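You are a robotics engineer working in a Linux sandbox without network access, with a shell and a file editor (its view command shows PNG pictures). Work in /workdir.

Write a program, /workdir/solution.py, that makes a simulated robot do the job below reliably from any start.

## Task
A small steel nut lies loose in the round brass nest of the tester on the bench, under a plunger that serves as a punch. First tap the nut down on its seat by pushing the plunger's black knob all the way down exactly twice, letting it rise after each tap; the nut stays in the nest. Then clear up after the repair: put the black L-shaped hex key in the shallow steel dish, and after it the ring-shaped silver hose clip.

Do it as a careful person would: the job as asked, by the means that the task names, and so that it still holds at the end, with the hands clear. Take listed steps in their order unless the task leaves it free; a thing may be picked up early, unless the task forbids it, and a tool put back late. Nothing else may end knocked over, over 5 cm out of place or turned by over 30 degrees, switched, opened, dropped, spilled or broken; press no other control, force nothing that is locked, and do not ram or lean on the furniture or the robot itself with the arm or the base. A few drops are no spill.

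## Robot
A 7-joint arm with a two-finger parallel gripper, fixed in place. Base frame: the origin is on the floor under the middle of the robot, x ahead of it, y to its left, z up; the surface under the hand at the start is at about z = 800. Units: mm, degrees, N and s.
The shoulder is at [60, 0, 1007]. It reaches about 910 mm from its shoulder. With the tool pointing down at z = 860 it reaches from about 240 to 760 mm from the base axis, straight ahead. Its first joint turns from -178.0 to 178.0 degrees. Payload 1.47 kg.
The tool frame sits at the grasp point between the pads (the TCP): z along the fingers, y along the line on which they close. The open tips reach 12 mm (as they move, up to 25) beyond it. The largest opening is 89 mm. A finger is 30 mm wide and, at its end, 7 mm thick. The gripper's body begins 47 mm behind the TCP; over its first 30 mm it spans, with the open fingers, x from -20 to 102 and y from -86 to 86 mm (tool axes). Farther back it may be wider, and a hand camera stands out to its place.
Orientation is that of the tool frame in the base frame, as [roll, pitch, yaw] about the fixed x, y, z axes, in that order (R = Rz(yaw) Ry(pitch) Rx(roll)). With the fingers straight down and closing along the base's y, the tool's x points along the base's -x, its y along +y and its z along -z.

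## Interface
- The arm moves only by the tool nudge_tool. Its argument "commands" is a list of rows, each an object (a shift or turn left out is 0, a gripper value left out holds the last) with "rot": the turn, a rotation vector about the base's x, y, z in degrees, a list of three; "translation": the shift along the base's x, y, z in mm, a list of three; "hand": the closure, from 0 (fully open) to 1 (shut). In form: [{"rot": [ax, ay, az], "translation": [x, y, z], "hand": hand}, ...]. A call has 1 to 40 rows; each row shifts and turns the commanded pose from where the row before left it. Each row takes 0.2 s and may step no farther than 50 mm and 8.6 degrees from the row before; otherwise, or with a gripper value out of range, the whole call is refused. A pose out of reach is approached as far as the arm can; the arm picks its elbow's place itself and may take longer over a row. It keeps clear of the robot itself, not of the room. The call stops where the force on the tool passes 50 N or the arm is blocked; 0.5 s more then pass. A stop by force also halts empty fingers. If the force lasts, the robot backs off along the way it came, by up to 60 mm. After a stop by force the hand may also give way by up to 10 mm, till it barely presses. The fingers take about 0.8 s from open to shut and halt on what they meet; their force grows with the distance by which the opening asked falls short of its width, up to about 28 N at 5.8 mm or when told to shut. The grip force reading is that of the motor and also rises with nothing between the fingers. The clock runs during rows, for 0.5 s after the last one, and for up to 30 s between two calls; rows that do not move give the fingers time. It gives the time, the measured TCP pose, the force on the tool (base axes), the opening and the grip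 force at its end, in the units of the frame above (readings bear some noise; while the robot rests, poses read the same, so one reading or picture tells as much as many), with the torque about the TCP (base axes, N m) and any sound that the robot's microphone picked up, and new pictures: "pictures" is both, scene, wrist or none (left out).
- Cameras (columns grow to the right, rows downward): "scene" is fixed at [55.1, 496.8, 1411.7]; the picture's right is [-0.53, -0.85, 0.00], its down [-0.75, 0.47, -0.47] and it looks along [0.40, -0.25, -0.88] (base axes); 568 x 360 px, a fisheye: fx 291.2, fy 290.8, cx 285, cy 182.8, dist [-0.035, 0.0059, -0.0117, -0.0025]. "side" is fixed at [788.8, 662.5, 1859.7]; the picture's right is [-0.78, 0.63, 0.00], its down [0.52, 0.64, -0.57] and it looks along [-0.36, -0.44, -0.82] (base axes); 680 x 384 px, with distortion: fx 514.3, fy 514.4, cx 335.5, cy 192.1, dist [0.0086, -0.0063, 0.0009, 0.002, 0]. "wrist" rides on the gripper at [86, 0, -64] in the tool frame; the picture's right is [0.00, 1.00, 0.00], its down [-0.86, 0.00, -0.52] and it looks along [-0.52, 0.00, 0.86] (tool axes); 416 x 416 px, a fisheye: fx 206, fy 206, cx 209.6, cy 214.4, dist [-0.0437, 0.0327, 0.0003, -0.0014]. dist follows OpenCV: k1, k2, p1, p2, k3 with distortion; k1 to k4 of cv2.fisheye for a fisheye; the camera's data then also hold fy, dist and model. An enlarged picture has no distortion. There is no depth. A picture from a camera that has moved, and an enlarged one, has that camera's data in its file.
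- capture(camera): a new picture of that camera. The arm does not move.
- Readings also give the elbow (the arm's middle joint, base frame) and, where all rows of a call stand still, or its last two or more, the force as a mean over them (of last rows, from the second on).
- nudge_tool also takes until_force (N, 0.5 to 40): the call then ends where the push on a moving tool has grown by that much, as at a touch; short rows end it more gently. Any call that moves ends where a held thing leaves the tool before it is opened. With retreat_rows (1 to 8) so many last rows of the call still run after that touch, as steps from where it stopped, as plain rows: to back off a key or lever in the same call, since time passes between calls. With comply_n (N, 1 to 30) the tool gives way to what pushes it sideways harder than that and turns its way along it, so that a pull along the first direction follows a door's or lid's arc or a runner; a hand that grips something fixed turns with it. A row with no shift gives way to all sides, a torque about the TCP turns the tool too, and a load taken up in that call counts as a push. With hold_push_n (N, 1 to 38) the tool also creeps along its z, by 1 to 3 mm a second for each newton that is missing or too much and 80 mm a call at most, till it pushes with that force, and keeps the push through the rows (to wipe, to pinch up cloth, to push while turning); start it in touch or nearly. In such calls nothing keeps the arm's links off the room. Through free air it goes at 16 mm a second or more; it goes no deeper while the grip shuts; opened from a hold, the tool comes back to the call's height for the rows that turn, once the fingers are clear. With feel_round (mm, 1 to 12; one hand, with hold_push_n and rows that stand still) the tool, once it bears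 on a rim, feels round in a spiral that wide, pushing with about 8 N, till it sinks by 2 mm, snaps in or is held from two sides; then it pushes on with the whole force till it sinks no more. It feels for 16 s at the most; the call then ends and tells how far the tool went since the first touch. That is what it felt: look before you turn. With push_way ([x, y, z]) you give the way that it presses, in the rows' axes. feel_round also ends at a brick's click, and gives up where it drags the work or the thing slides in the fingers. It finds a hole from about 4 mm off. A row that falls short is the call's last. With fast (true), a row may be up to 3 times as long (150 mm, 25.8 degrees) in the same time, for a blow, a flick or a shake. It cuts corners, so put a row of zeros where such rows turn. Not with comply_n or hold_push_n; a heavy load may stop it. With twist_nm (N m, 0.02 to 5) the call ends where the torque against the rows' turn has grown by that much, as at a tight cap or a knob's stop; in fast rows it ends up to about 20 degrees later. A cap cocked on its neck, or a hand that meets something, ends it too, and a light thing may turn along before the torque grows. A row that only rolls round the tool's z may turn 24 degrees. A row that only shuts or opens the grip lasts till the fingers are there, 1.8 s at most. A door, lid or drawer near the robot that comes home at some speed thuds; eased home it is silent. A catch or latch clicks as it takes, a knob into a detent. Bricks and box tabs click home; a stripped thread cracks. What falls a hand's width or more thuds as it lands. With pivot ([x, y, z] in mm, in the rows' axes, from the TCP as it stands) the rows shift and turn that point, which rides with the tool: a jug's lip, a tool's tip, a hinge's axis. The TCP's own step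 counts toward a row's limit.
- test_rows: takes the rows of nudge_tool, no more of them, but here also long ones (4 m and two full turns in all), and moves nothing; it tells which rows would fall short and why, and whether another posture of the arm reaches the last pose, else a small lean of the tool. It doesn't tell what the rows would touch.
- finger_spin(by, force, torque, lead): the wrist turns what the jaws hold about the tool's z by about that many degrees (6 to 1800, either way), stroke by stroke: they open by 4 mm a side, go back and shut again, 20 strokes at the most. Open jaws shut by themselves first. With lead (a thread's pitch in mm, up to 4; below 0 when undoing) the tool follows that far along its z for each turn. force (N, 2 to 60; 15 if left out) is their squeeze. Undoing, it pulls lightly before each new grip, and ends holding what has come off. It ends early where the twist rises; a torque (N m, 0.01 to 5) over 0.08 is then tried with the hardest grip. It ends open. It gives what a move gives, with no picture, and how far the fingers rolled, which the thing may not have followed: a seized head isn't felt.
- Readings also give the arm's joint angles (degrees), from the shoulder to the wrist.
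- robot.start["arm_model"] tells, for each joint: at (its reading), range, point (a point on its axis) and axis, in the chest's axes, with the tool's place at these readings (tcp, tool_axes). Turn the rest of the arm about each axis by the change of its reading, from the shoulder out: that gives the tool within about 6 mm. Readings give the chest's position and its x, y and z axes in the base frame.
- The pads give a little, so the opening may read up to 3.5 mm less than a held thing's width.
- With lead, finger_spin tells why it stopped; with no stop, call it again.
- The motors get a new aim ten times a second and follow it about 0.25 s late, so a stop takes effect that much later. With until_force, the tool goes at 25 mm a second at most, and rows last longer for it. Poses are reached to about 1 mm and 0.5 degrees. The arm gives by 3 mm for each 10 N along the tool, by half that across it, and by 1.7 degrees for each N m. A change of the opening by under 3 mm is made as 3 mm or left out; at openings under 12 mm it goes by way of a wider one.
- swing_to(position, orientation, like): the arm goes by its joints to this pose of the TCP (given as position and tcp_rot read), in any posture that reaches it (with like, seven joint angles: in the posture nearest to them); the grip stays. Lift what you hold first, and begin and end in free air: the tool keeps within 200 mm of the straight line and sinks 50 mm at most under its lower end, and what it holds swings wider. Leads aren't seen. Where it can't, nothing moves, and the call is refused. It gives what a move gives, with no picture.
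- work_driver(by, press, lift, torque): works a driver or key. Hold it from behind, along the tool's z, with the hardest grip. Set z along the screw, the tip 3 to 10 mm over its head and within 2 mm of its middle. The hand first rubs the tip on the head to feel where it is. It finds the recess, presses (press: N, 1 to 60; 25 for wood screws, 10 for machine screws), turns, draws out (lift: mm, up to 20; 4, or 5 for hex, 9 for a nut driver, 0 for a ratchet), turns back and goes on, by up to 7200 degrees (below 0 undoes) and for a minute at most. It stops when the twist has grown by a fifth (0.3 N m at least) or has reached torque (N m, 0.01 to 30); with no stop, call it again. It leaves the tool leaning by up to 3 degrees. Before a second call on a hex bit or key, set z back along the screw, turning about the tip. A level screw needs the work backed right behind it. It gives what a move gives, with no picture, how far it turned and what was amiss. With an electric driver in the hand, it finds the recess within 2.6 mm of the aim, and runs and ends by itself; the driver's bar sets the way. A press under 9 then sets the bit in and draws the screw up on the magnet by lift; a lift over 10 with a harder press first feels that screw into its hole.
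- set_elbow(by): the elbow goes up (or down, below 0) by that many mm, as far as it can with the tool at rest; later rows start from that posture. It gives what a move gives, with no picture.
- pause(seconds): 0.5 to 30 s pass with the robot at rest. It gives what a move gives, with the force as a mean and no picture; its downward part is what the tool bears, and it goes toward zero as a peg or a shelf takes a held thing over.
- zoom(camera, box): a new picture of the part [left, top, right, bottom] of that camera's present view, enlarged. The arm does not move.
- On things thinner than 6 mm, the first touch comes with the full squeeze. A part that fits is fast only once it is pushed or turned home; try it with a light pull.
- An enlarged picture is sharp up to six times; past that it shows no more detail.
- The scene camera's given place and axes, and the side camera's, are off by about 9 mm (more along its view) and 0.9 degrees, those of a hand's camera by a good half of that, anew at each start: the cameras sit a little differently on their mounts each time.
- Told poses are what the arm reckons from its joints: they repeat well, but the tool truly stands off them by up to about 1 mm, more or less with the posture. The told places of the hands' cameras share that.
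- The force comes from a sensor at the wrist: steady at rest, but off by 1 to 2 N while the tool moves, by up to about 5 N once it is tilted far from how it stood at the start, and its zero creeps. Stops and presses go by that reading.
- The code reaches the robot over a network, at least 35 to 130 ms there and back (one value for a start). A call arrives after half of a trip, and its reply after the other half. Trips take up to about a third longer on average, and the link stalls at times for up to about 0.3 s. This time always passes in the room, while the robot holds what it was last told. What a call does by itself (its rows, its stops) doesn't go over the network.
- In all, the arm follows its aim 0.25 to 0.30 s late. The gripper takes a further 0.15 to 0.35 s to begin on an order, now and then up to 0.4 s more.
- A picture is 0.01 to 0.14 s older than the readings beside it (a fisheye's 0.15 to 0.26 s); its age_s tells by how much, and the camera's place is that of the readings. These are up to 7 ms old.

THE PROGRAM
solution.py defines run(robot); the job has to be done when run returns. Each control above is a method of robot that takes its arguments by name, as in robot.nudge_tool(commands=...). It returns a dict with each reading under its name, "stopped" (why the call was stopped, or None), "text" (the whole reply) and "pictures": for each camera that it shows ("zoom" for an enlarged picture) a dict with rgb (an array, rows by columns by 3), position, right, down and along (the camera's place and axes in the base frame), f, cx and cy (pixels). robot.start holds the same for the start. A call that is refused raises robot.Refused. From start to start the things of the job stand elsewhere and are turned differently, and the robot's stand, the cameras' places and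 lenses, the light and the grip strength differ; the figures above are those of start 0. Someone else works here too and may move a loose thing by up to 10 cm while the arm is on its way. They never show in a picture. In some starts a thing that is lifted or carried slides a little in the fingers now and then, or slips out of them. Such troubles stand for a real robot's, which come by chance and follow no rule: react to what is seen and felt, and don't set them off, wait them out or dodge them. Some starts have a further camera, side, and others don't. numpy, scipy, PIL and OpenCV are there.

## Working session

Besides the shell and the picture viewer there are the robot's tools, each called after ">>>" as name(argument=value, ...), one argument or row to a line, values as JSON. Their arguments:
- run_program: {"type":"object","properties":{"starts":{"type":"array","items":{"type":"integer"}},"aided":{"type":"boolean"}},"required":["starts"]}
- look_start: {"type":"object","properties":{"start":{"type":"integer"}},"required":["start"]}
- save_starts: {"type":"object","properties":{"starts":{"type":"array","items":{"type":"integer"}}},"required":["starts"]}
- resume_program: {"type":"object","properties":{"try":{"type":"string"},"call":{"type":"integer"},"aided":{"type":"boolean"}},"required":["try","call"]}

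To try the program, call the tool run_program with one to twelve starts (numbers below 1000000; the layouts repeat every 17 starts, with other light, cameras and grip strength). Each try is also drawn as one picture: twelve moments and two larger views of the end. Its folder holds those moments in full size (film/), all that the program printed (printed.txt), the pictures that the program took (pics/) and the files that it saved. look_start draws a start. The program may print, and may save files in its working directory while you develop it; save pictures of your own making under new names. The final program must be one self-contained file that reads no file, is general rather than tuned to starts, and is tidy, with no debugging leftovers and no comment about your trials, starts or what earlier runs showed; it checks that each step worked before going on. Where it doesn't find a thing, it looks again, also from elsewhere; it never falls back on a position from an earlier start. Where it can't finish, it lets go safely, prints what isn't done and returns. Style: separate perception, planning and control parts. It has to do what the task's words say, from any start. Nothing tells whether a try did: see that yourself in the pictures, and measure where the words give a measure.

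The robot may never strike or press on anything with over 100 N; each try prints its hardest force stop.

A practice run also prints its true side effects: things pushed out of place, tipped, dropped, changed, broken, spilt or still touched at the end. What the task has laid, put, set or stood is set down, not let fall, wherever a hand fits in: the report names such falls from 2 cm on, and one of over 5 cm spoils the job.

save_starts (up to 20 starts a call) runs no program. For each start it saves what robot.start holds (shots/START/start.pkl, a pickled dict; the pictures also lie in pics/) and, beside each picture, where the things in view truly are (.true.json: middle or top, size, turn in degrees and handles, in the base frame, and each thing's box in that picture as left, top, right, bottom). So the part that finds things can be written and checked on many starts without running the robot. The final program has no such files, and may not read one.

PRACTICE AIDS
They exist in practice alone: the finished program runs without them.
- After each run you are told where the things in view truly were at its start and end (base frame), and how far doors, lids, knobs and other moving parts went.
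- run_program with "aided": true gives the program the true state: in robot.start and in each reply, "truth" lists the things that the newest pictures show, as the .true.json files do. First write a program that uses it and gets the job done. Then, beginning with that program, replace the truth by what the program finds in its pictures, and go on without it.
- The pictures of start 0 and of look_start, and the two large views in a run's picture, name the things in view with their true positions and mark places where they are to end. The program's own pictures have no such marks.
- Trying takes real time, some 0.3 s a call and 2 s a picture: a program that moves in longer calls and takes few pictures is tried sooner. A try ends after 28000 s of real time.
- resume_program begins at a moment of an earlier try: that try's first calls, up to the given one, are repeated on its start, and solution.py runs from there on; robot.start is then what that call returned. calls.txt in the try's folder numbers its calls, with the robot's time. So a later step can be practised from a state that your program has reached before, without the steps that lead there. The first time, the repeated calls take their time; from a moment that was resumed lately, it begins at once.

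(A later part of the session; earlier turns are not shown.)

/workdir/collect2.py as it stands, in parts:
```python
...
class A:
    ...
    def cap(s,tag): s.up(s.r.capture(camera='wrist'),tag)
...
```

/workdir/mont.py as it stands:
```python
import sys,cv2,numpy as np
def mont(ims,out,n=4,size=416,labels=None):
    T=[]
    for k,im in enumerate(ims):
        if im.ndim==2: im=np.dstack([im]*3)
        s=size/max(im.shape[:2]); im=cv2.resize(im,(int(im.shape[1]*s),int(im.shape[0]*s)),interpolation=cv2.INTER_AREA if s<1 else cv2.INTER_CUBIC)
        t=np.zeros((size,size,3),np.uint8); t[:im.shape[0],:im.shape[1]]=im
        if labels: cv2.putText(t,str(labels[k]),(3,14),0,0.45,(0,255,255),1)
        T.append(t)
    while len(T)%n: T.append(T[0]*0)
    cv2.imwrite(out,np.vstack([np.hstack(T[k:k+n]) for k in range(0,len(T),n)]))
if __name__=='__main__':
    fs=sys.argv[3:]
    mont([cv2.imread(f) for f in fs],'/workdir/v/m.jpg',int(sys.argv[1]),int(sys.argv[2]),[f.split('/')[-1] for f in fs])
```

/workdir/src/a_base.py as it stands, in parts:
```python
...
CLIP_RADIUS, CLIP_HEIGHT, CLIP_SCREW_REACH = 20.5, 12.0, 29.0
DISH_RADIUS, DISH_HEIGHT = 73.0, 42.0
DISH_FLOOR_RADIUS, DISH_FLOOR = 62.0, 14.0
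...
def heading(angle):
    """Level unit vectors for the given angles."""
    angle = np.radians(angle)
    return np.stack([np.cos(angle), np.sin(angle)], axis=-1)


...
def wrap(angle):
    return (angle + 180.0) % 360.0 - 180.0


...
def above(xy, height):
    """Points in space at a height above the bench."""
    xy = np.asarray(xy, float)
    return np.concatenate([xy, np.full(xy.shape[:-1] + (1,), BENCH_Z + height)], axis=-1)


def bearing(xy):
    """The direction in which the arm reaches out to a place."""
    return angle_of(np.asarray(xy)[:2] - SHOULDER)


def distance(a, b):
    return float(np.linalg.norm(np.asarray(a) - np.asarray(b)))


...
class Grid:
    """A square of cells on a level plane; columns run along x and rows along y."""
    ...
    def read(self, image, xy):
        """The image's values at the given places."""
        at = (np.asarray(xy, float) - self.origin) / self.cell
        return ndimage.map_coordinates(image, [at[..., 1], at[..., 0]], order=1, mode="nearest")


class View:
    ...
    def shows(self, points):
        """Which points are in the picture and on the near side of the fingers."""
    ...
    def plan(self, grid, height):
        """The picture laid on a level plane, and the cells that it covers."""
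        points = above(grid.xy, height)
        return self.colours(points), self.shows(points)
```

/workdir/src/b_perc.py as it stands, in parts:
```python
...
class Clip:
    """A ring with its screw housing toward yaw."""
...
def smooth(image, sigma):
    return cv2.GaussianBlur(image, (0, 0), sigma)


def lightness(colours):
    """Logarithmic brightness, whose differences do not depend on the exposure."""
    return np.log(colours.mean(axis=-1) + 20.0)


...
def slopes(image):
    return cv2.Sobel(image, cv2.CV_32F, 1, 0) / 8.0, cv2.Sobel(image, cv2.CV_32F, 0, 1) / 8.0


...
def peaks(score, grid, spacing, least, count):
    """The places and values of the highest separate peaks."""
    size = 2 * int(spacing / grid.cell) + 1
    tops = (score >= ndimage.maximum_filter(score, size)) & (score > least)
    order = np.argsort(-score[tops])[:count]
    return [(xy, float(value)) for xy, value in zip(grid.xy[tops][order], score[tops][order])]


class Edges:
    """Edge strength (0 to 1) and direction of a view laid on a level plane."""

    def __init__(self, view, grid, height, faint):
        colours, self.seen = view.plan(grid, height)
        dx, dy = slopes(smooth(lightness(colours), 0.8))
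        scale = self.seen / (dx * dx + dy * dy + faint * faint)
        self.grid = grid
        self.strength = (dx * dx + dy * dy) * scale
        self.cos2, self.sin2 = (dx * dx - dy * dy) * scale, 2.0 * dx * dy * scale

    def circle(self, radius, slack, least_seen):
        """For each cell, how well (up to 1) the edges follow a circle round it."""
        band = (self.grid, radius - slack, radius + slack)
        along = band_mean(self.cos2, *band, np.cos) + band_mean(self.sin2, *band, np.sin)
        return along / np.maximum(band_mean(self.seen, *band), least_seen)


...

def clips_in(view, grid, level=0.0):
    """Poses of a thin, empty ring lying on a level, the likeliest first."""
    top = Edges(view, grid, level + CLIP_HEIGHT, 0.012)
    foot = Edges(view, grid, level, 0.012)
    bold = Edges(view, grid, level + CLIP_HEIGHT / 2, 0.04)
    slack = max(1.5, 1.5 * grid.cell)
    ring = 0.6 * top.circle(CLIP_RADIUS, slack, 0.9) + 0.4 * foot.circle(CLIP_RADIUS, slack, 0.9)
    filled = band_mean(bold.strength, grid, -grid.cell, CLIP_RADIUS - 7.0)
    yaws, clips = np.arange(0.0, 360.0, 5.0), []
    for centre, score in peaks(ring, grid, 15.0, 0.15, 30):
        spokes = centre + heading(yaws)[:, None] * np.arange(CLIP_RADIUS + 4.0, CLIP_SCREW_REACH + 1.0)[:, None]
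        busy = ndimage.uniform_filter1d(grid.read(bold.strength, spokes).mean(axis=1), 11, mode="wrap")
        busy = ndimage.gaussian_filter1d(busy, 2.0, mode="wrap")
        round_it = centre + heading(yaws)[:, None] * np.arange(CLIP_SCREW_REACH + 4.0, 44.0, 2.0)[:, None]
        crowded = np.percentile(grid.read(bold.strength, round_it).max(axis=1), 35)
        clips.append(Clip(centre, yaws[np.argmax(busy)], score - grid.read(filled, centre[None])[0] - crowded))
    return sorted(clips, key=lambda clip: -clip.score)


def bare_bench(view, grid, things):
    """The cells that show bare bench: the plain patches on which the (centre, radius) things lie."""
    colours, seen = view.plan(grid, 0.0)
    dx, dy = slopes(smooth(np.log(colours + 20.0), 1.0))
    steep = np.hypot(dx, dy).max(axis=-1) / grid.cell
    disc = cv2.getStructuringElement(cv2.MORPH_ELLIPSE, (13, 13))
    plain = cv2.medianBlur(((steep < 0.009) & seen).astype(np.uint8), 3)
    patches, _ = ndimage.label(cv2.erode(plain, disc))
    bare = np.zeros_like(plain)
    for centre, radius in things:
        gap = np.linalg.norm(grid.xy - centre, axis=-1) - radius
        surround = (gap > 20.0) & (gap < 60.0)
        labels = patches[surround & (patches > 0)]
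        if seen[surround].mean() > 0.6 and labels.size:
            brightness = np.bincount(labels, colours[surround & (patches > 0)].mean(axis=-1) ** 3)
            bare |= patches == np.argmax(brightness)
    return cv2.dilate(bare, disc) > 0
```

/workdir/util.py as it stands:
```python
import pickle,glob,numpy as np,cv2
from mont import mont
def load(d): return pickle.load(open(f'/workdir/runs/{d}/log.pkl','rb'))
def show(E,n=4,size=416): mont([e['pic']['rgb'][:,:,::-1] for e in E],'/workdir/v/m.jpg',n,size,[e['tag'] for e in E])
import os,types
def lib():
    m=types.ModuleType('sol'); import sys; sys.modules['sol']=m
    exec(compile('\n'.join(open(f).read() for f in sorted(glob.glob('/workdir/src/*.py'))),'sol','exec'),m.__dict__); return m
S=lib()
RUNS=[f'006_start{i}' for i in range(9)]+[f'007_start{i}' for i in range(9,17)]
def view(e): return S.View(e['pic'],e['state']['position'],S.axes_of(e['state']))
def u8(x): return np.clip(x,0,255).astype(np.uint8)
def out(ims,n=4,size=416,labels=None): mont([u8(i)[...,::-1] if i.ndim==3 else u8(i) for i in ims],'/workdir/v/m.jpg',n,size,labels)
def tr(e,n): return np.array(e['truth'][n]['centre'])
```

View /workdir/v/m.jpg

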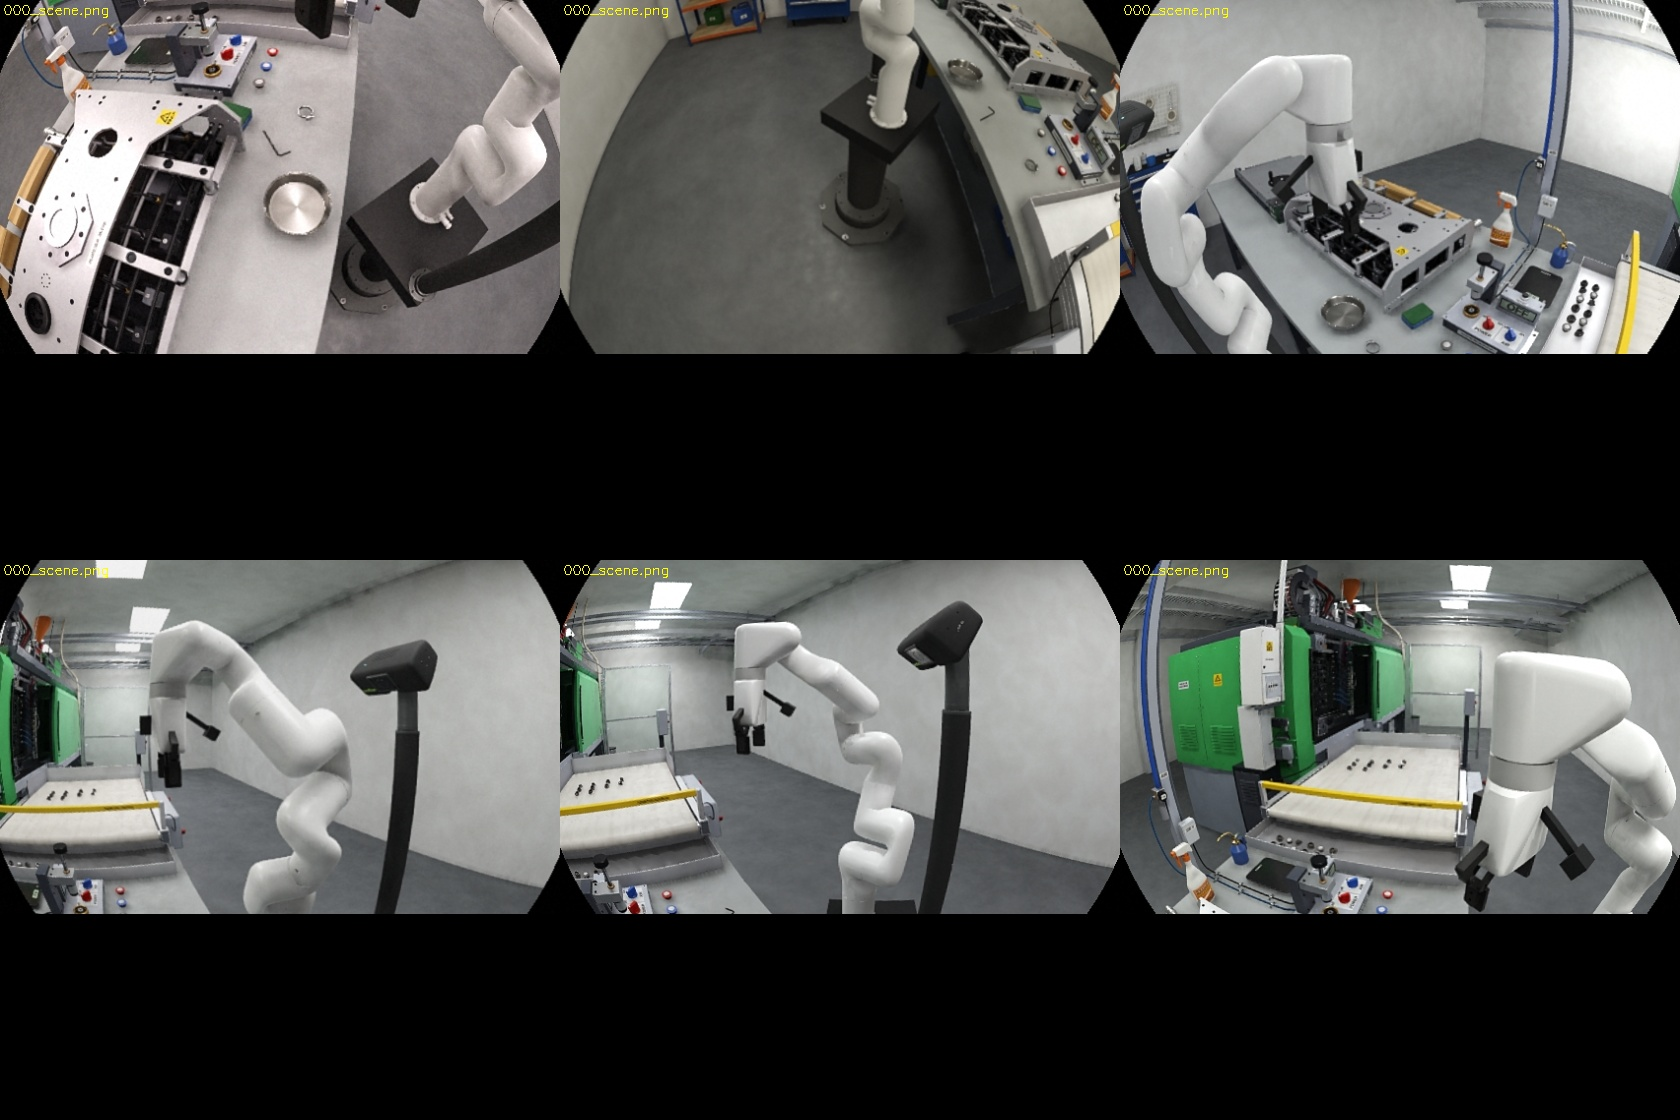

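```bash
cd /workdir && cat > ev3.py <<'E'
from util import *
ims=[];lab=[]
for r in RUNS:
    for e in load(r):
        t=e['tag'];v=view(e)
        if t=='hose clip first':
            c=S.clips_in(v,S.Grid(tr(e,'hose clip')[:2],140,0.7),0)
            for k in c[:2]:
                good=S.distance(k.centre,tr(e,'hose clip')[:2])<15
                if good or k.score>0.2:
                    ims.append(v.plan(S.Grid(k.centre,45,0.4),12)[0]);lab.append(f'{r[9:]} {good} {k.score:.2f}')
print(len(ims));out(ims[:40],8,200,lab)
E
python3 ev3.py
```

```text
30
```

View /workdir/v/m.jpg

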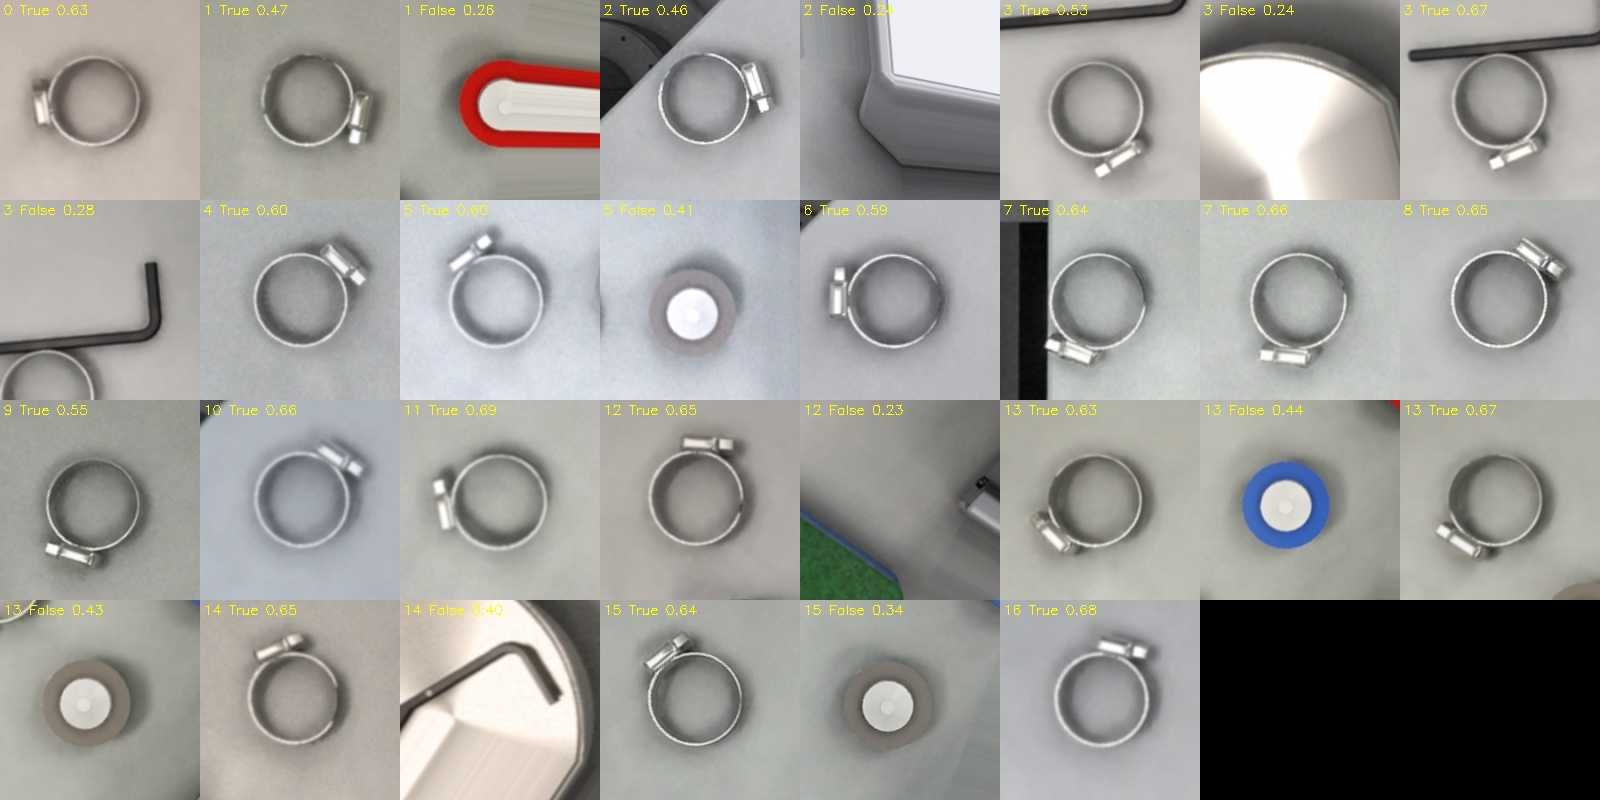

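```bash
cd /workdir && cat > ev3.py <<'E'
from util import *
ims=[];lab=[]
for r in RUNS:
    for e in load(r):
        t=e['tag'];v=view(e)
        if t=='hose clip placed':
            ims.append(v.plan(S.Grid(tr(e,'steel parts dish')[:2],85,0.5),26)[0]);lab.append(f'{r[9:]}')
print(len(ims));out(ims[:18],6,270,lab)
E
python3 ev3.py
```

```text
17
```

View /workdir/v/m.jpg

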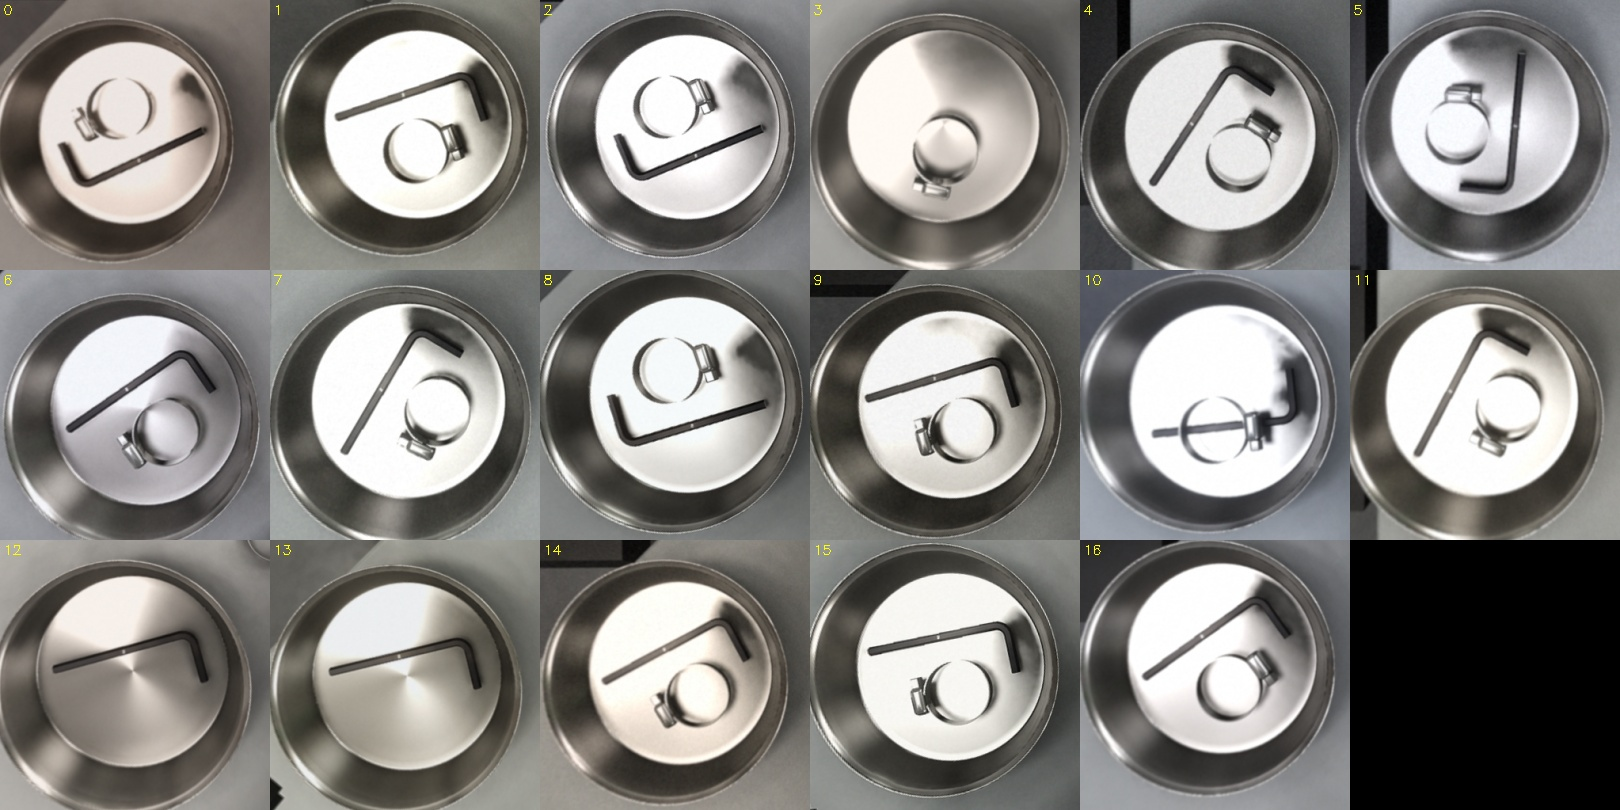

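```bash
cd /workdir && python3 - <<'E'
import re
s=open('src/b_perc.py').read()
i=s.index('def clips_in');j=s.index('def bare_bench')
s=s[:i]+'''def clips_in(view, grid, level=0.0):
    """Poses of a thin ring lying on a level, the likeliest first.

    The ring has to be closed, to have no hub like a cap's, and to have one lump on its outside.
    """
    top, foot = Edges(view, grid, level + CLIP_HEIGHT, 0.012), Edges(view, grid, level, 0.012)
    bold = Edges(view, grid, level + CLIP_HEIGHT / 2, 0.04)
    slack = max(1.5, 1.5 * grid.cell)
    ring = 0.6 * top.circle(CLIP_RADIUS, slack, 0.9) + 0.4 * foot.circle(CLIP_RADIUS, slack, 0.9)
    hub = Edges(view, grid, level + CAP_HEIGHT, 0.02).circle(CAP_HUB_RADIUS, slack, 0.9)
    hub = np.maximum(ndimage.maximum_filter(hub, int(16.0 / grid.cell)) - 0.15, 0.0)
    yaws, clips = np.arange(0.0, 360.0, 5.0), []
    for centre, score in peaks(ring, grid, 15.0, 0.15, 30):
        def spokes(image, inner, outer):
            return grid.read(image, centre + heading(yaws)[:, None] * np.linspace(inner, outer, 7)[:, None])

        band, twice = (CLIP_RADIUS - slack, CLIP_RADIUS + slack), heading(2.0 * yaws)
        follows = (spokes(top.cos2, *band) * twice[:, :1] + spokes(top.sin2, *band) * twice[:, 1:]).max(axis=1)
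        closed = np.percentile(ndimage.uniform_filter1d(follows, 5, mode="wrap"), 20)
        busy = spokes(bold.strength, CLIP_RADIUS + 4.0, CLIP_SCREW_REACH).mean(axis=1)
        outside = spokes(bold.strength, CLIP_SCREW_REACH + 7.0, CLIP_SCREW_REACH + 15.0)
        lump = ndimage.gaussian_filter1d(busy - 0.7 * outside.mean(axis=1), 3.5, mode="wrap")
        crowded = 0.0 if level else np.percentile(outside.max(axis=1), 35)
        score = (score + closed) / 2 - 1.5 * grid.read(hub, centre[None])[0] - crowded
        clips.append(Clip(centre, yaws[np.argmax(lump)], float(score)))
    return sorted(clips, key=lambda clip: -clip.score)


'''+s[j:]
open('src/b_perc.py','w').write(s)
s=open('src/a_base.py').read()
s=s.replace("DISH_RADIUS, DISH_HEIGHT","CAP_HUB_RADIUS, CAP_HEIGHT = 11.0, 22.0\nDISH_RADIUS, DISH_HEIGHT")
open('src/a_base.py','w').write(s)
E
cat > ev2.py <<'E'
from util import *
import collections
np.set_printoptions(precision=2,suppress=True,linewidth=200)
def split(c,t,tol):
    good=[x for x in c if S.distance(x.centre,t[:2])<tol];bad=[x for x in c if S.distance(x.centre,t[:2])>=tol+10]
    return max([x.score for x in good],default=0),max([x.score for x in bad],default=0),(max(good,key=lambda x:x.score).yaw if good else 0)
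R=collections.defaultdict(list)
for r in RUNS:
    sv=[]
    for e in load(r):
        t=e['tag'];v=view(e);n='hose clip'
        if t.endswith(('first','close','placed','closefull')) and t.startswith('hose'):
            lv=14*(tr(e,n)[2]>812)
            a,b,y=split(S.clips_in(v,S.Grid(tr(e,n)[:2],120,0.7),lv),tr(e,n),14)
            R[t].append((a,b,S.wrap(y-e['truth'][n]['yaw'])))
        if t=='hex key placed':
            c=S.clips_in(v,S.Grid(tr(e,'steel parts dish')[:2],90,0.7),14)
            R[t].append((0,c[0].score if c else 0,0))
        if t=='survey':
            sv+=S.clips_in(v,S.Grid(v.eye[:2],380,2));tt=tr(e,n)
    R['survey'].append(split(sv,tt,20))
for k,v in R.items():
    v=np.array(v);print(k,'\n  good',np.sort(v[:,0]),'\n  bad',np.sort(v[:,1])[-6:],'\n  yaw',np.sort(v[:,2]).round())
E
python3 ev2.py
```

```text
hex key placed 
  good [0. 0. 0. 0. 0. 0. 0. 0. 0. 0. 0. 0. 0. 0. 0. 0.] 
  bad [0.16 0.21 0.24 0.26 0.28 0.3 ] 
  yaw [0. 0. 0. 0. 0. 0. 0. 0. 0. 0. 0. 0. 0. 0. 0. 0.]
hose clip first 
  good [0.18 0.2  0.22 0.28 0.28 0.29 0.3  0.3  0.34 0.35 0.36 0.37 0.38 0.38 0.4  0.42 0.42 0.43 0.43 0.45] 
  bad [0.11 0.11 0.12 0.13 0.13 0.18] 
  yaw [-102.  -86.  -84.  -83.  -81.  -80.  -78.  -76.  -74.  -74.  -73.  -72.  -70.  -70.  -69.  -66.  -65.  -34.  -30.  113.]
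hose clip close 
  good [-0.05 -0.02  0.02  0.02  0.03  0.06  0.06  0.06  0.07  0.09  0.11  0.11  0.14  0.14  0.17  0.17  0.19  0.31  0.33  0.34] 
  bad [0.08 0.08 0.09 0.11 0.12 0.18] 
  yaw [-127. -124. -105.  -97.  -91.  -90.  -85.  -85.  -84.  -79.  -78.  -76.  -76.  -69.  -66.  -60.  -43.  -22.    1.   47.]
hose clip closefull 
  good [-0.04 -0.01  0.06  0.09  0.11  0.14  0.15  0.16  0.16  0.17  0.17  0.18  0.18  0.19  0.2   0.21  0.23  0.25  0.26  0.44] 
  bad [0.09 0.09 0.1  0.12 0.16 0.19] 
  yaw [-134. -100. -100.  -91.  -90.  -89.  -89.  -87.  -86.  -86.  -83.  -82.  -74.  -71.  -70.  -70.  -68.  -64.  -63.  108.]
hose clip placed 
  good [0.   0.   0.25 0.34 0.38 0.41 0.45 0.46 0.47 0.47 0.51 0.56 0.57 0.59 0.59 0.62 0.63] 
  bad [0.14 0.17 0.17 0.18 0.19 0.21] 
  yaw [-110.  -92.  -85.  -84.  -84.  -84.  -82.  -82.  -81.  -77.  -77.  -75.  -74.  -73.  -63.   47.  131.]
survey 
  good [0.1  0.12 0.16 0.23 0.27 0.31 0.31 0.31 0.32 0.33 0.34 0.44 0.5  0.5  0.51 0.57 0.59] 
  bad [0.26 0.29 0.41 0.45 0.45 0.48] 
  yaw [  0.  60.  65.  95. 100. 120. 130. 155. 180. 230. 240. 255. 265. 295. 325. 330. 350.]
```

```bash
cd /workdir && cat > ev3.py <<'E'
from util import *
from sol import *
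import collections
np.set_printoptions(precision=2,suppress=True,linewidth=220)
def feats(view,grid,level):
    top, foot = Edges(view, grid, level + CLIP_HEIGHT, 0.012), Edges(view, grid, level, 0.012)
    slack = max(1.5, 1.5 * grid.cell)
    ring = 0.6 * top.circle(CLIP_RADIUS, slack, 0.9) + 0.4 * foot.circle(CLIP_RADIUS, slack, 0.9)
    light=smooth(lightness(view.plan(grid,level+CLIP_HEIGHT)[0]),0.6)
    yaws, clips = np.arange(0.0, 360.0, 5.0), []
    for centre, score in peaks(ring, grid, 15.0, 0.15, 30):
        def spokes(image, inner, outer):
            return grid.read(image, centre + heading(yaws)[:, None] * np.linspace(inner, outer, 7)[:, None])
        band, twice = (CLIP_RADIUS - slack, CLIP_RADIUS + slack), heading(2.0 * yaws)
        follows = (spokes(top.cos2, *band) * twice[:, :1] + spokes(top.sin2, *band) * twice[:, 1:]).max(axis=1)
        closed = np.percentile(ndimage.uniform_filter1d(follows, 5, mode="wrap"), 20)
        w=1.3*slack
        mid=spokes(light,CLIP_RADIUS-2.5,CLIP_RADIUS+2.5);a=spokes(light,CLIP_RADIUS-2.5-w,CLIP_RADIUS+2.5-w);b=spokes(light,CLIP_RADIUS-2.5+w,CLIP_RADIUS+2.5+w)
        ridge=np.tanh((mid-np.maximum(a,b)).max(axis=1)/0.06).mean()
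        outs=np.median(spokes(light,36,44))
        hub=np.percentile(spokes(light,1,10),75)-outs
        sc=spokes(light,CLIP_RADIUS+2.5,CLIP_SCREW_REACH)
        lump=np.clip(sc.max(axis=1)-np.maximum(spokes(light,33,36).mean(axis=1),np.median(sc)),0,0.25)
        lump=ndimage.gaussian_filter1d(lump,3.5,mode='wrap')
        clips.append((centre,[score,closed,ridge,hub,lump.max(),yaws[np.argmax(lump)]]))
    return clips
R=collections.defaultdict(list)
for r in RUNS:
    for e in load(r):
        t=e['tag'];v=view(e);n='hose clip'
        if t.endswith(('first','close','placed')) or t in('survey','surveyz'):
            if n not in e['truth']: continue
            lv=14*t.endswith('placed')
            g=Grid(v.eye[:2],380,2) if t[0]=='s' else Grid(v.tcp[:2],130,0.7)
            got=False
            for c,f in feats(v,g,lv):
                d=distance(c,tr(e,n)[:2]);f[-1]=wrap(f[-1]-e['truth'][n]['yaw'])
                if d<15:
                    if not got and (t[:2]!='he') and v.shows(above(c+35*heading(np.arange(0,360,45)),0)).all(): R[t.split()[-1],1].append(f)
                    got=True
                elif d>30: R[t.split()[-1],0].append(f)
import pickle;pickle.dump(dict(R),open('/tmp/R.pkl','wb'))
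for k in sorted(R):
    v=np.array(R[k]);print(k,len(v))
    if k[1]: print(np.percentile(v,[0,10,50,90,100],axis=0))
    else: print(v[np.argsort(-(v[:,0]+v[:,1]+v[:,2]))[:5]])
E
python3 ev3.py
```

```text
('close', 0) 140
[[   0.33    0.05    0.22    0.01    0.02  -79.  ]
 [   0.19    0.27    0.04   -0.21    0.2    -6.  ]
 [   0.15    0.05    0.28    0.51    0.08 -175.  ]
 [   0.32    0.05    0.09    0.02    0.02  -83.  ]
 [   0.31    0.08    0.04    0.09    0.02  -12.  ]]
('close', 1) 19
[[   0.59    0.62   -0.47   -0.15    0.01 -106.  ]
 [   0.63    0.73   -0.24   -0.1     0.03  -99.6 ]
 [   0.7     0.88    0.05   -0.07    0.11  -89.  ]
 [   0.79    0.97    0.73   -0.04    0.19  -78.8 ]
 [   0.81    0.97    0.93    0.01    0.2   -63.  ]]
('first', 0) 190
[[   0.58    0.84    0.04    0.24    0.01  125.  ]
 [   0.68    0.81   -0.19    0.24    0.03  130.  ]
 [   0.63    0.72   -0.11    0.25    0.04   49.  ]
 [   0.65    0.87   -0.3     0.21    0.   -150.  ]
 [   0.61    0.86   -0.28    0.21    0.01 -128.  ]]
('first', 1) 20
[[  0.65   0.71   0.25  -0.08   0.12 -96.  ]
 [  0.72   0.9    0.35  -0.08   0.15 -92.1 ]
 [  0.77   0.95   0.75  -0.05   0.17 -84.5 ]
 [  0.79   0.98   0.9   -0.03   0.19 -78.9 ]
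 [  0.8    0.98   0.97  -0.02   0.22 -72.  ]]
('placed', 0) 333
[[   0.45    0.51    0.2     0.      0.13 -171.  ]
 [   0.43    0.52    0.12   -0.57    0.11   40.  ]
 [   0.42    0.49    0.13   -0.21    0.13 -131.  ]
 [   0.37    0.45    0.22   -0.57    0.11  -56.  ]
 [   0.43    0.46    0.15   -0.54    0.1   176.  ]]
('placed', 1) 15
[[   0.58    0.69   -0.28   -0.      0.   -180.  ]
 [   0.6     0.78   -0.19    0.01    0.   -171.8 ]
 [   0.66    0.86    0.02    0.07    0.01    0.  ]
 [   0.72    0.93    0.12    0.19    0.1   155.  ]
 [   0.74    0.97    0.15    0.33    0.12  178.  ]]
('survey', 0) 1988
[[   0.59    0.77    0.27   -0.24    0.09 -169.  ]
 [   0.71    0.96   -0.23    0.22    0.02   75.  ]
 [   0.62    0.69    0.03   -0.26    0.07   40.  ]
 [   0.72    0.93   -0.31    0.25    0.02 -158.  ]
 [   0.74    0.96   -0.39    0.29    0.02 -179.  ]]
('survey', 1) 44
[[   0.33   -0.1    -0.79   -0.26    0.   -169.  ]
 [   0.43    0.5    -0.73   -0.21    0.   -105.1 ]
 [   0.59    0.71   -0.49   -0.15    0.03  -85.  ]
 [   0.67    0.83    0.2    -0.11    0.14   50.4 ]
 [   0.75    0.87    0.36   -0.07    0.2   170.  ]]
('surveyz', 0) 1990
[[   0.69    0.86    0.42   -0.19    0.08 -174.  ]
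 [   0.7     0.82    0.38   -0.2     0.06   35.  ]
 [   0.58    0.76    0.48   -0.34    0.07  -93.  ]
 [   0.72    0.97   -0.25    0.22    0.01  -69.  ]
 [   0.74    0.98   -0.29    0.21    0.02  130.  ]]
('surveyz', 1) 39
[[   0.5     0.6    -0.87   -0.14    0.   -171.  ]
 [   0.55    0.7    -0.84   -0.13    0.   -101.4 ]
 [   0.72    0.83   -0.69   -0.09    0.02  -82.  ]
 [   0.79    0.89    0.16   -0.06    0.12  109.2 ]
 [   0.82    0.92    0.86   -0.03    0.16  160.  ]]
```

```bash
cd /workdir && python3 - <<'E'
s=open('src/b_perc.py').read()
i=s.index('def clips_in');j=s.index('def bare_bench')
s=s[:i]+'''def clips_in(view, grid, level=0.0):
    """Poses of a thin, closed ring lying on a level, the likeliest first.

    On the bench it also needs room round it, and a middle no lighter than the bench, unlike a cap.
    """
    top, foot = Edges(view, grid, level + CLIP_HEIGHT, 0.012), Edges(view, grid, level, 0.012)
    bold = Edges(view, grid, level + CLIP_HEIGHT / 2, 0.04)
    slack = max(1.5, 1.5 * grid.cell)
    ring = 0.6 * top.circle(CLIP_RADIUS, slack, 0.9) + 0.4 * foot.circle(CLIP_RADIUS, slack, 0.9)
    yaws = np.arange(0.0, 360.0, 5.0)

    def rated(centre, score):
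        def spokes(image, inner, outer):
            return grid.read(image, centre + heading(yaws)[:, None] * np.linspace(inner, outer, 7)[:, None])

        band, twice = (CLIP_RADIUS - slack, CLIP_RADIUS + slack), heading(2.0 * yaws)
        follows = (spokes(top.cos2, *band) * twice[:, :1] + spokes(top.sin2, *band) * twice[:, 1:]).max(axis=1)
        score = (score + np.percentile(ndimage.uniform_filter1d(follows, 5, mode="wrap"), 20)) / 2
        outside = (CLIP_SCREW_REACH + 4.0, CLIP_SCREW_REACH + 14.0)
        ground = spokes(top.light, *outside)
        if not level:
            score -= np.percentile(spokes(bold.strength, *outside).max(axis=1), 35)
            score -= 3.0 * max(np.percentile(spokes(top.light, 1.0, 10.0), 75) - np.percentile(ground, 60), 0.0)
        glint = (spokes(top.light, CLIP_RADIUS + 2.5, CLIP_SCREW_REACH).max(axis=1)
                 - np.maximum(ground[:, 0], np.median(ground) - 0.05))
        glint = ndimage.gaussian_filter1d(np.clip(glint, 0.0, 0.25), 3.5, mode="wrap")
        return Clip(centre, yaws[np.argmax(glint)], float(score))

    return sorted((rated(*peak) for peak in peaks(ring, grid, 15.0, 0.15, 30)), key=lambda clip: -clip.score)


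'''+s[j:]
s=s.replace('''        dx, dy = slopes(smooth(lightness(colours), 0.8))
''','''        self.light = smooth(lightness(colours), 0.8)
        dx, dy = slopes(self.light)
''').replace('"""Edge strength (0 to 1) and direction of a view laid on a level plane."""','"""Lightness, edge strength (0 to 1) and edge direction of a view laid on a level plane."""')
open('src/b_perc.py','w').write(s)
s=open('src/a_base.py').read()
s=s.replace("CAP_HUB_RADIUS, CAP_HEIGHT = 11.0, 22.0\n","")
open('src/a_base.py','w').write(s)
E
python3 ev2.py
```

```text
hex key placed 
  good [0. 0. 0. 0. 0. 0. 0. 0. 0. 0. 0. 0. 0. 0. 0. 0.] 
  bad [0.41 0.45 0.46 0.46 0.47 0.49] 
  yaw [0. 0. 0. 0. 0. 0. 0. 0. 0. 0. 0. 0. 0. 0. 0. 0.]
hose clip first 
  good [0.72 0.75 0.75 0.8  0.8  0.82 0.83 0.84 0.84 0.84 0.85 0.85 0.85 0.85 0.85 0.86 0.86 0.86 0.87 0.87] 
  bad [0.13 0.14 0.16 0.21 0.23 0.26] 
  yaw [-96. -94. -93. -92. -91. -90. -89. -86. -86. -85. -85. -84. -84. -83. -82. -80. -80. -79. -78. -77.]
hose clip close 
  good [0.61 0.62 0.68 0.69 0.71 0.71 0.73 0.75 0.75 0.75 0.76 0.77 0.78 0.79 0.82 0.83 0.83 0.83 0.85 0.87] 
  bad [0.15 0.15 0.17 0.18 0.19 0.2 ] 
  yaw [-106. -102.  -99.  -97.  -96.  -94.  -92.  -91.  -90.  -89.  -88.  -86.  -85.  -85.  -85.  -84.  -84.  -78.  -75.  -53.]
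hose clip closefull 
  good [0.55 0.6  0.61 0.63 0.64 0.66 0.67 0.7  0.7  0.71 0.71 0.72 0.73 0.73 0.75 0.75 0.76 0.76 0.77 0.77] 
  bad [0.11 0.12 0.12 0.15 0.16 0.2 ] 
  yaw [-99. -99. -95. -94. -92. -92. -92. -91. -90. -86. -81. -80. -80. -79. -75. -74. -73. -68.  24.  97.]
hose clip placed 
  good [0.   0.   0.67 0.69 0.7  0.71 0.71 0.72 0.74 0.75 0.75 0.76 0.79 0.81 0.81 0.82 0.85] 
  bad [0.3  0.33 0.33 0.35 0.37 0.37] 
  yaw [-179. -173. -170.  -94.  -85.  -12.  -12.   -5.    4.   47.   73.   73.  112.  131.  156.  168.  171.]
survey 
  good [0.42 0.51 0.57 0.61 0.63 0.63 0.63 0.63 0.66 0.66 0.67 0.67 0.68 0.68 0.7  0.73 0.77] 
  bad [0.46 0.47 0.49 0.5  0.54 0.54] 
  yaw [  0.   0.   0.   0.   0.  10.  15.  35. 115. 120. 170. 170. 235. 250. 300. 305. 345.]
```

```bash
cd /workdir && cat > ev3.py <<'E'
from util import *
ims=[];lab=[]
for r in RUNS[1:6:2]+RUNS[10:11]:
    seen=set()
    for e in load(r):
        t=e['tag'];v=view(e)
        if t.endswith(('down','held','overdish')) and t not in seen:
            seen.add(t);ims.append(e['pic']['rgb']);lab.append(f'{r[9:]} {t}')
print(len(ims));out(ims[:24],6,280,lab)
E
python3 ev3.py
```

```text
24
```

View /workdir/v/m.jpg

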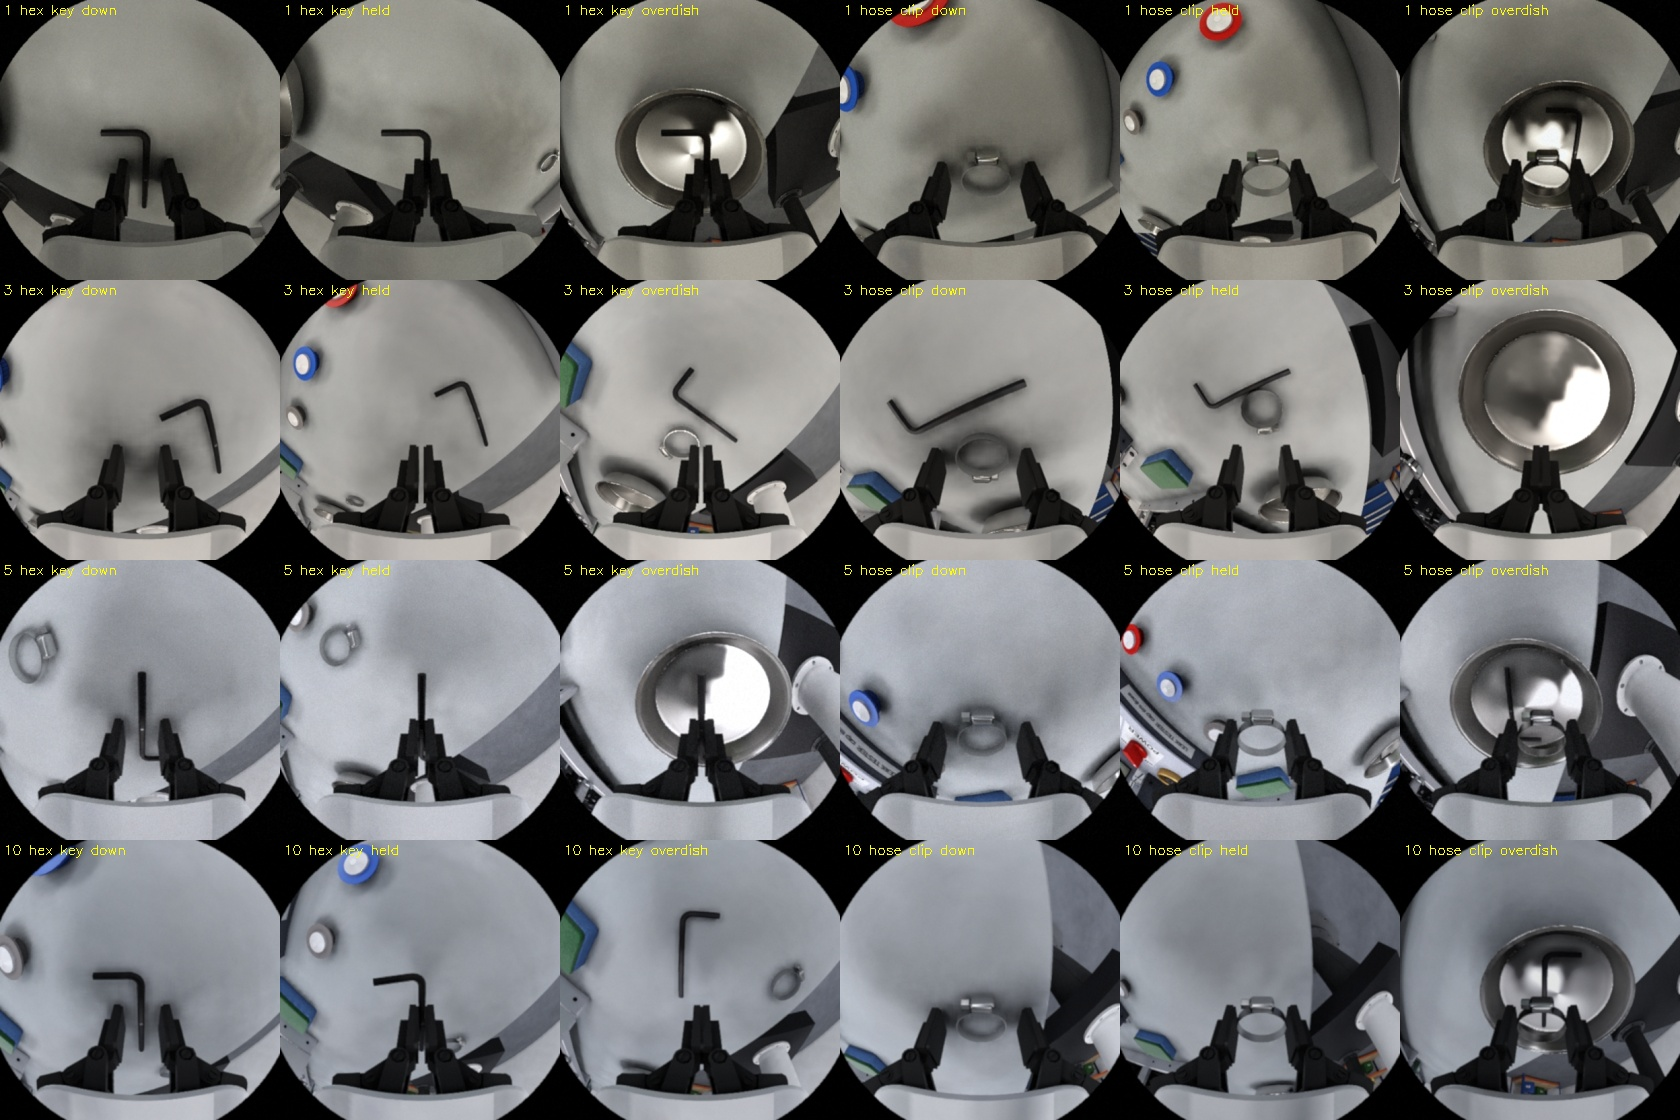

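```bash
cd /workdir && cat > ev3.py <<'E'
from util import *
for i,r in enumerate(RUNS):
    st=pickle.load(open(f'shots/{i}/start.pkl','rb'))
    L=load(r);T=[e for e in L if e['tag']=='survey'][-1]['truth']
    k=T['tester plunger']['handles'][0]
    f=lambda p:'(%4.0f r%3.0f)'%(S.bearing(p),S.distance(p[:2],S.SHOULDER))
    print(i,'knob',f(k),*[n[-4:]+f(T[n]['centre']) for n in('hex key','hose clip','steel parts dish')],*[n+f(p['position'])+'z%.0f'%p['position'][2] for n,p in st['pictures'].items() if n!='wrist'])
E
python3 ev3.py; cat runs/006_start0/printed.txt | cut -c1-260 | head -30
```

```text
0 knob (  25 r740)  key(  38 r455) clip(  22 r429) dish(  63 r382) scene(  91 r497)z1412 side(  42 r985)z1860
1 knob (  33 r713)  key(  35 r343) clip(  10 r512) dish(  70 r371) scene( -63 r727)z1412 side( -38 r741)z1600
2 knob (  32 r664)  key(  17 r322) clip(  -4 r370) dish(  66 r363) scene( -75 r667)z1575 side( -18 r809)z1726
3 knob ( -21 r674)  key( -44 r473) clip( -15 r338) dish(  12 r351) scene( -90 r492)z1578 side(  65 r561)z1749
4 knob ( -27 r648)  key( -61 r398) clip( -32 r280) dish(  33 r245) scene(  55 r595)z1422 side( -38 r1041)z1633
5 knob ( -22 r628)  key( -47 r358) clip( -34 r442) dish(   2 r209) scene(  71 r516)z1424 side(  20 r980)z1597
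6 knob (  28 r676)  key(  23 r405) clip(   0 r369) dish(  56 r357) scene( -63 r723)z1417 side(  21 r1001)z1741
7 knob ( -27 r648)  key( -29 r433) clip( -29 r188) dish(  28 r272) scene(  56 r592)z1422 side(  48 r738)z1870
8 knob (  25 r740)  key(   6 r513) clip(  25 r472) dish(  71 r420) scene( -55 r602)z1573 side(  71 r1055)z1702
9 knob (  28 r676)  key(  13 r440) clip(  32 r369) dish(  70 r331) scene( -71 r523)z1576 side(  94 r915)z1667
10 knob (  28 r676)  key(  17 r441) clip(  14 r315) dish(  84 r374) scene(  62 r724)z1575 side(   7 r957)z1705
11 knob ( -18 r610)  key( -36 r378) clip( -54 r384) dish(  24 r236) scene(  90 r496)z1414 side( -35 r940)z1718
12 knob (  28 r676)  key(  15 r408) clip(  32 r450) dish(  75 r411) scene(  91 r637)z1421 side(  39 r1054)z1736
13 knob (  28 r676)  key(  20 r292) clip(  12 r486) dish(  77 r339) scene(  76 r664)z1414 side(   2 r869)z1788
14 knob (  29 r725)  key(   5 r423) clip(  34 r351) dish(  60 r351) scene(  90 r493)z1580 side( -48 r674)z1626
15 knob (  29 r725)  key(   5 r413) clip(  21 r491) dish(  77 r480) scene(  90 r642)z1579 side( 104 r686)z1875
16 knob (  28 r676)  key(   9 r464) clip(   9 r349) dish(  53 r292) scene(  90 r489)z1422 side( -46 r675)z1697
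go [ 412.2  246.6 1270. ] 4.0 [412.0, 246.9, 1270.3] [179.7, -45.2, 35.6] [0.3, 0.3, 0.4] 88.8 0.1  [35.5, -36.1, -0.4, 119.6, -0.3, 51.3, -0.2] []
go [ 490.    0. 1270.] 6.2 [489.7, -0.4, 1270.3] [179.7, -45.0, 0.4] [0.3, 0.7, 0.9] 88.8 0.1  [14.3, -36.7, -9.0, 119.3, -11.2, 52.3, 7.9] []
go [ 412.2 -246.6 1270. ] 8.5 [411.6, -246.4, 1270.4] [179.8, -45.1, -34.7] [0.7, 0.7, 1.4] 88.8 0.0  [-5.4, -38.9, -17.9, 118.7, -23.2, 55.0, 16.6] []
hand 0 15.7 0.0 23.0 [0.3, 0.5, 0.5] [691.1, 301.2, 1158.1]
go [ 721.7  315.  1068. ] 19.5 [721.1, 315.1, 1071.5] [179.8, -45.4, 25.9] [0.3, 0.5, 4.8] 0.0 22.1  [25.3, 22.1, 0.2, 91.9, 0.3, 20.6, -0.7] []
n: [721.1, 315.1, 1071.5]
tcp_rot: [179.8, -45.4, 25.9]
wrist_force: [0.3, 0.5, 4.8]
ft_torque: [-0.04, 0.07, 0.01]
grip_width: 0.0
grasp_force: 22.1
joint angles: [25.3, 22.1, 0.2, 91.9, 0.3, 20.6, -0.7]
elbow: [203.8, 68.0, 1259.0]
joints allow a turn about the tool's z of: [210.0, -210.0]
chest position: [-0.1, -0.0, 1006.9]
chest axes: [[1.0, 0.0, 0.0001], [0.0, 1.0, 0.0], [-0.0001, 0.0, 1.0]]
go [ 721.7  315.  1061. ] 20.5 [721.0, 315.0, 1065.0] [179.8, -45.5, 25.9] [0.3, 0.6, 5.1] 0.0 21.9  [25.3, 22.4, 0.2, 92.6, 0.3, 19.6, -0.7] []
ion: [721.0, 315.0, 1065.0]
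tcp_rot: [179.8, -45.5, 25.9]
wrist_force: [0.3, 0.6, 5.1]
ft_torque: [-0.07, 0.1, 0.0]
grip_width: 0.0
grasp_force: 21.9
joint angles: [25.3, 22.4, 0.2, 92.6, 0.3, 19.6, -0.7]
elbow: [205.1, 68.2, 1257.7]
joints allow a turn about the tool's z of: [210.0, -210.0]
chest position: [-0.1, -0.0, 1006.9]
chest axes: [[1.0, 0.0, 0.0001], [0.0, 1.0, 0.0], [-0.0001, 0.0, 1.0]]
go [ 721.7  315.  1054. ] 21.5 [721.1, 314.9, 1058.7] [179.8, -45.5, 25.9] [0.4, 0.6, 5.4] 0.0 22.2  [25.2, 22.6, 0.3, 93.3, 0.3, 18.6, -0.7] []
.1, 314.9, 1058.7]
```

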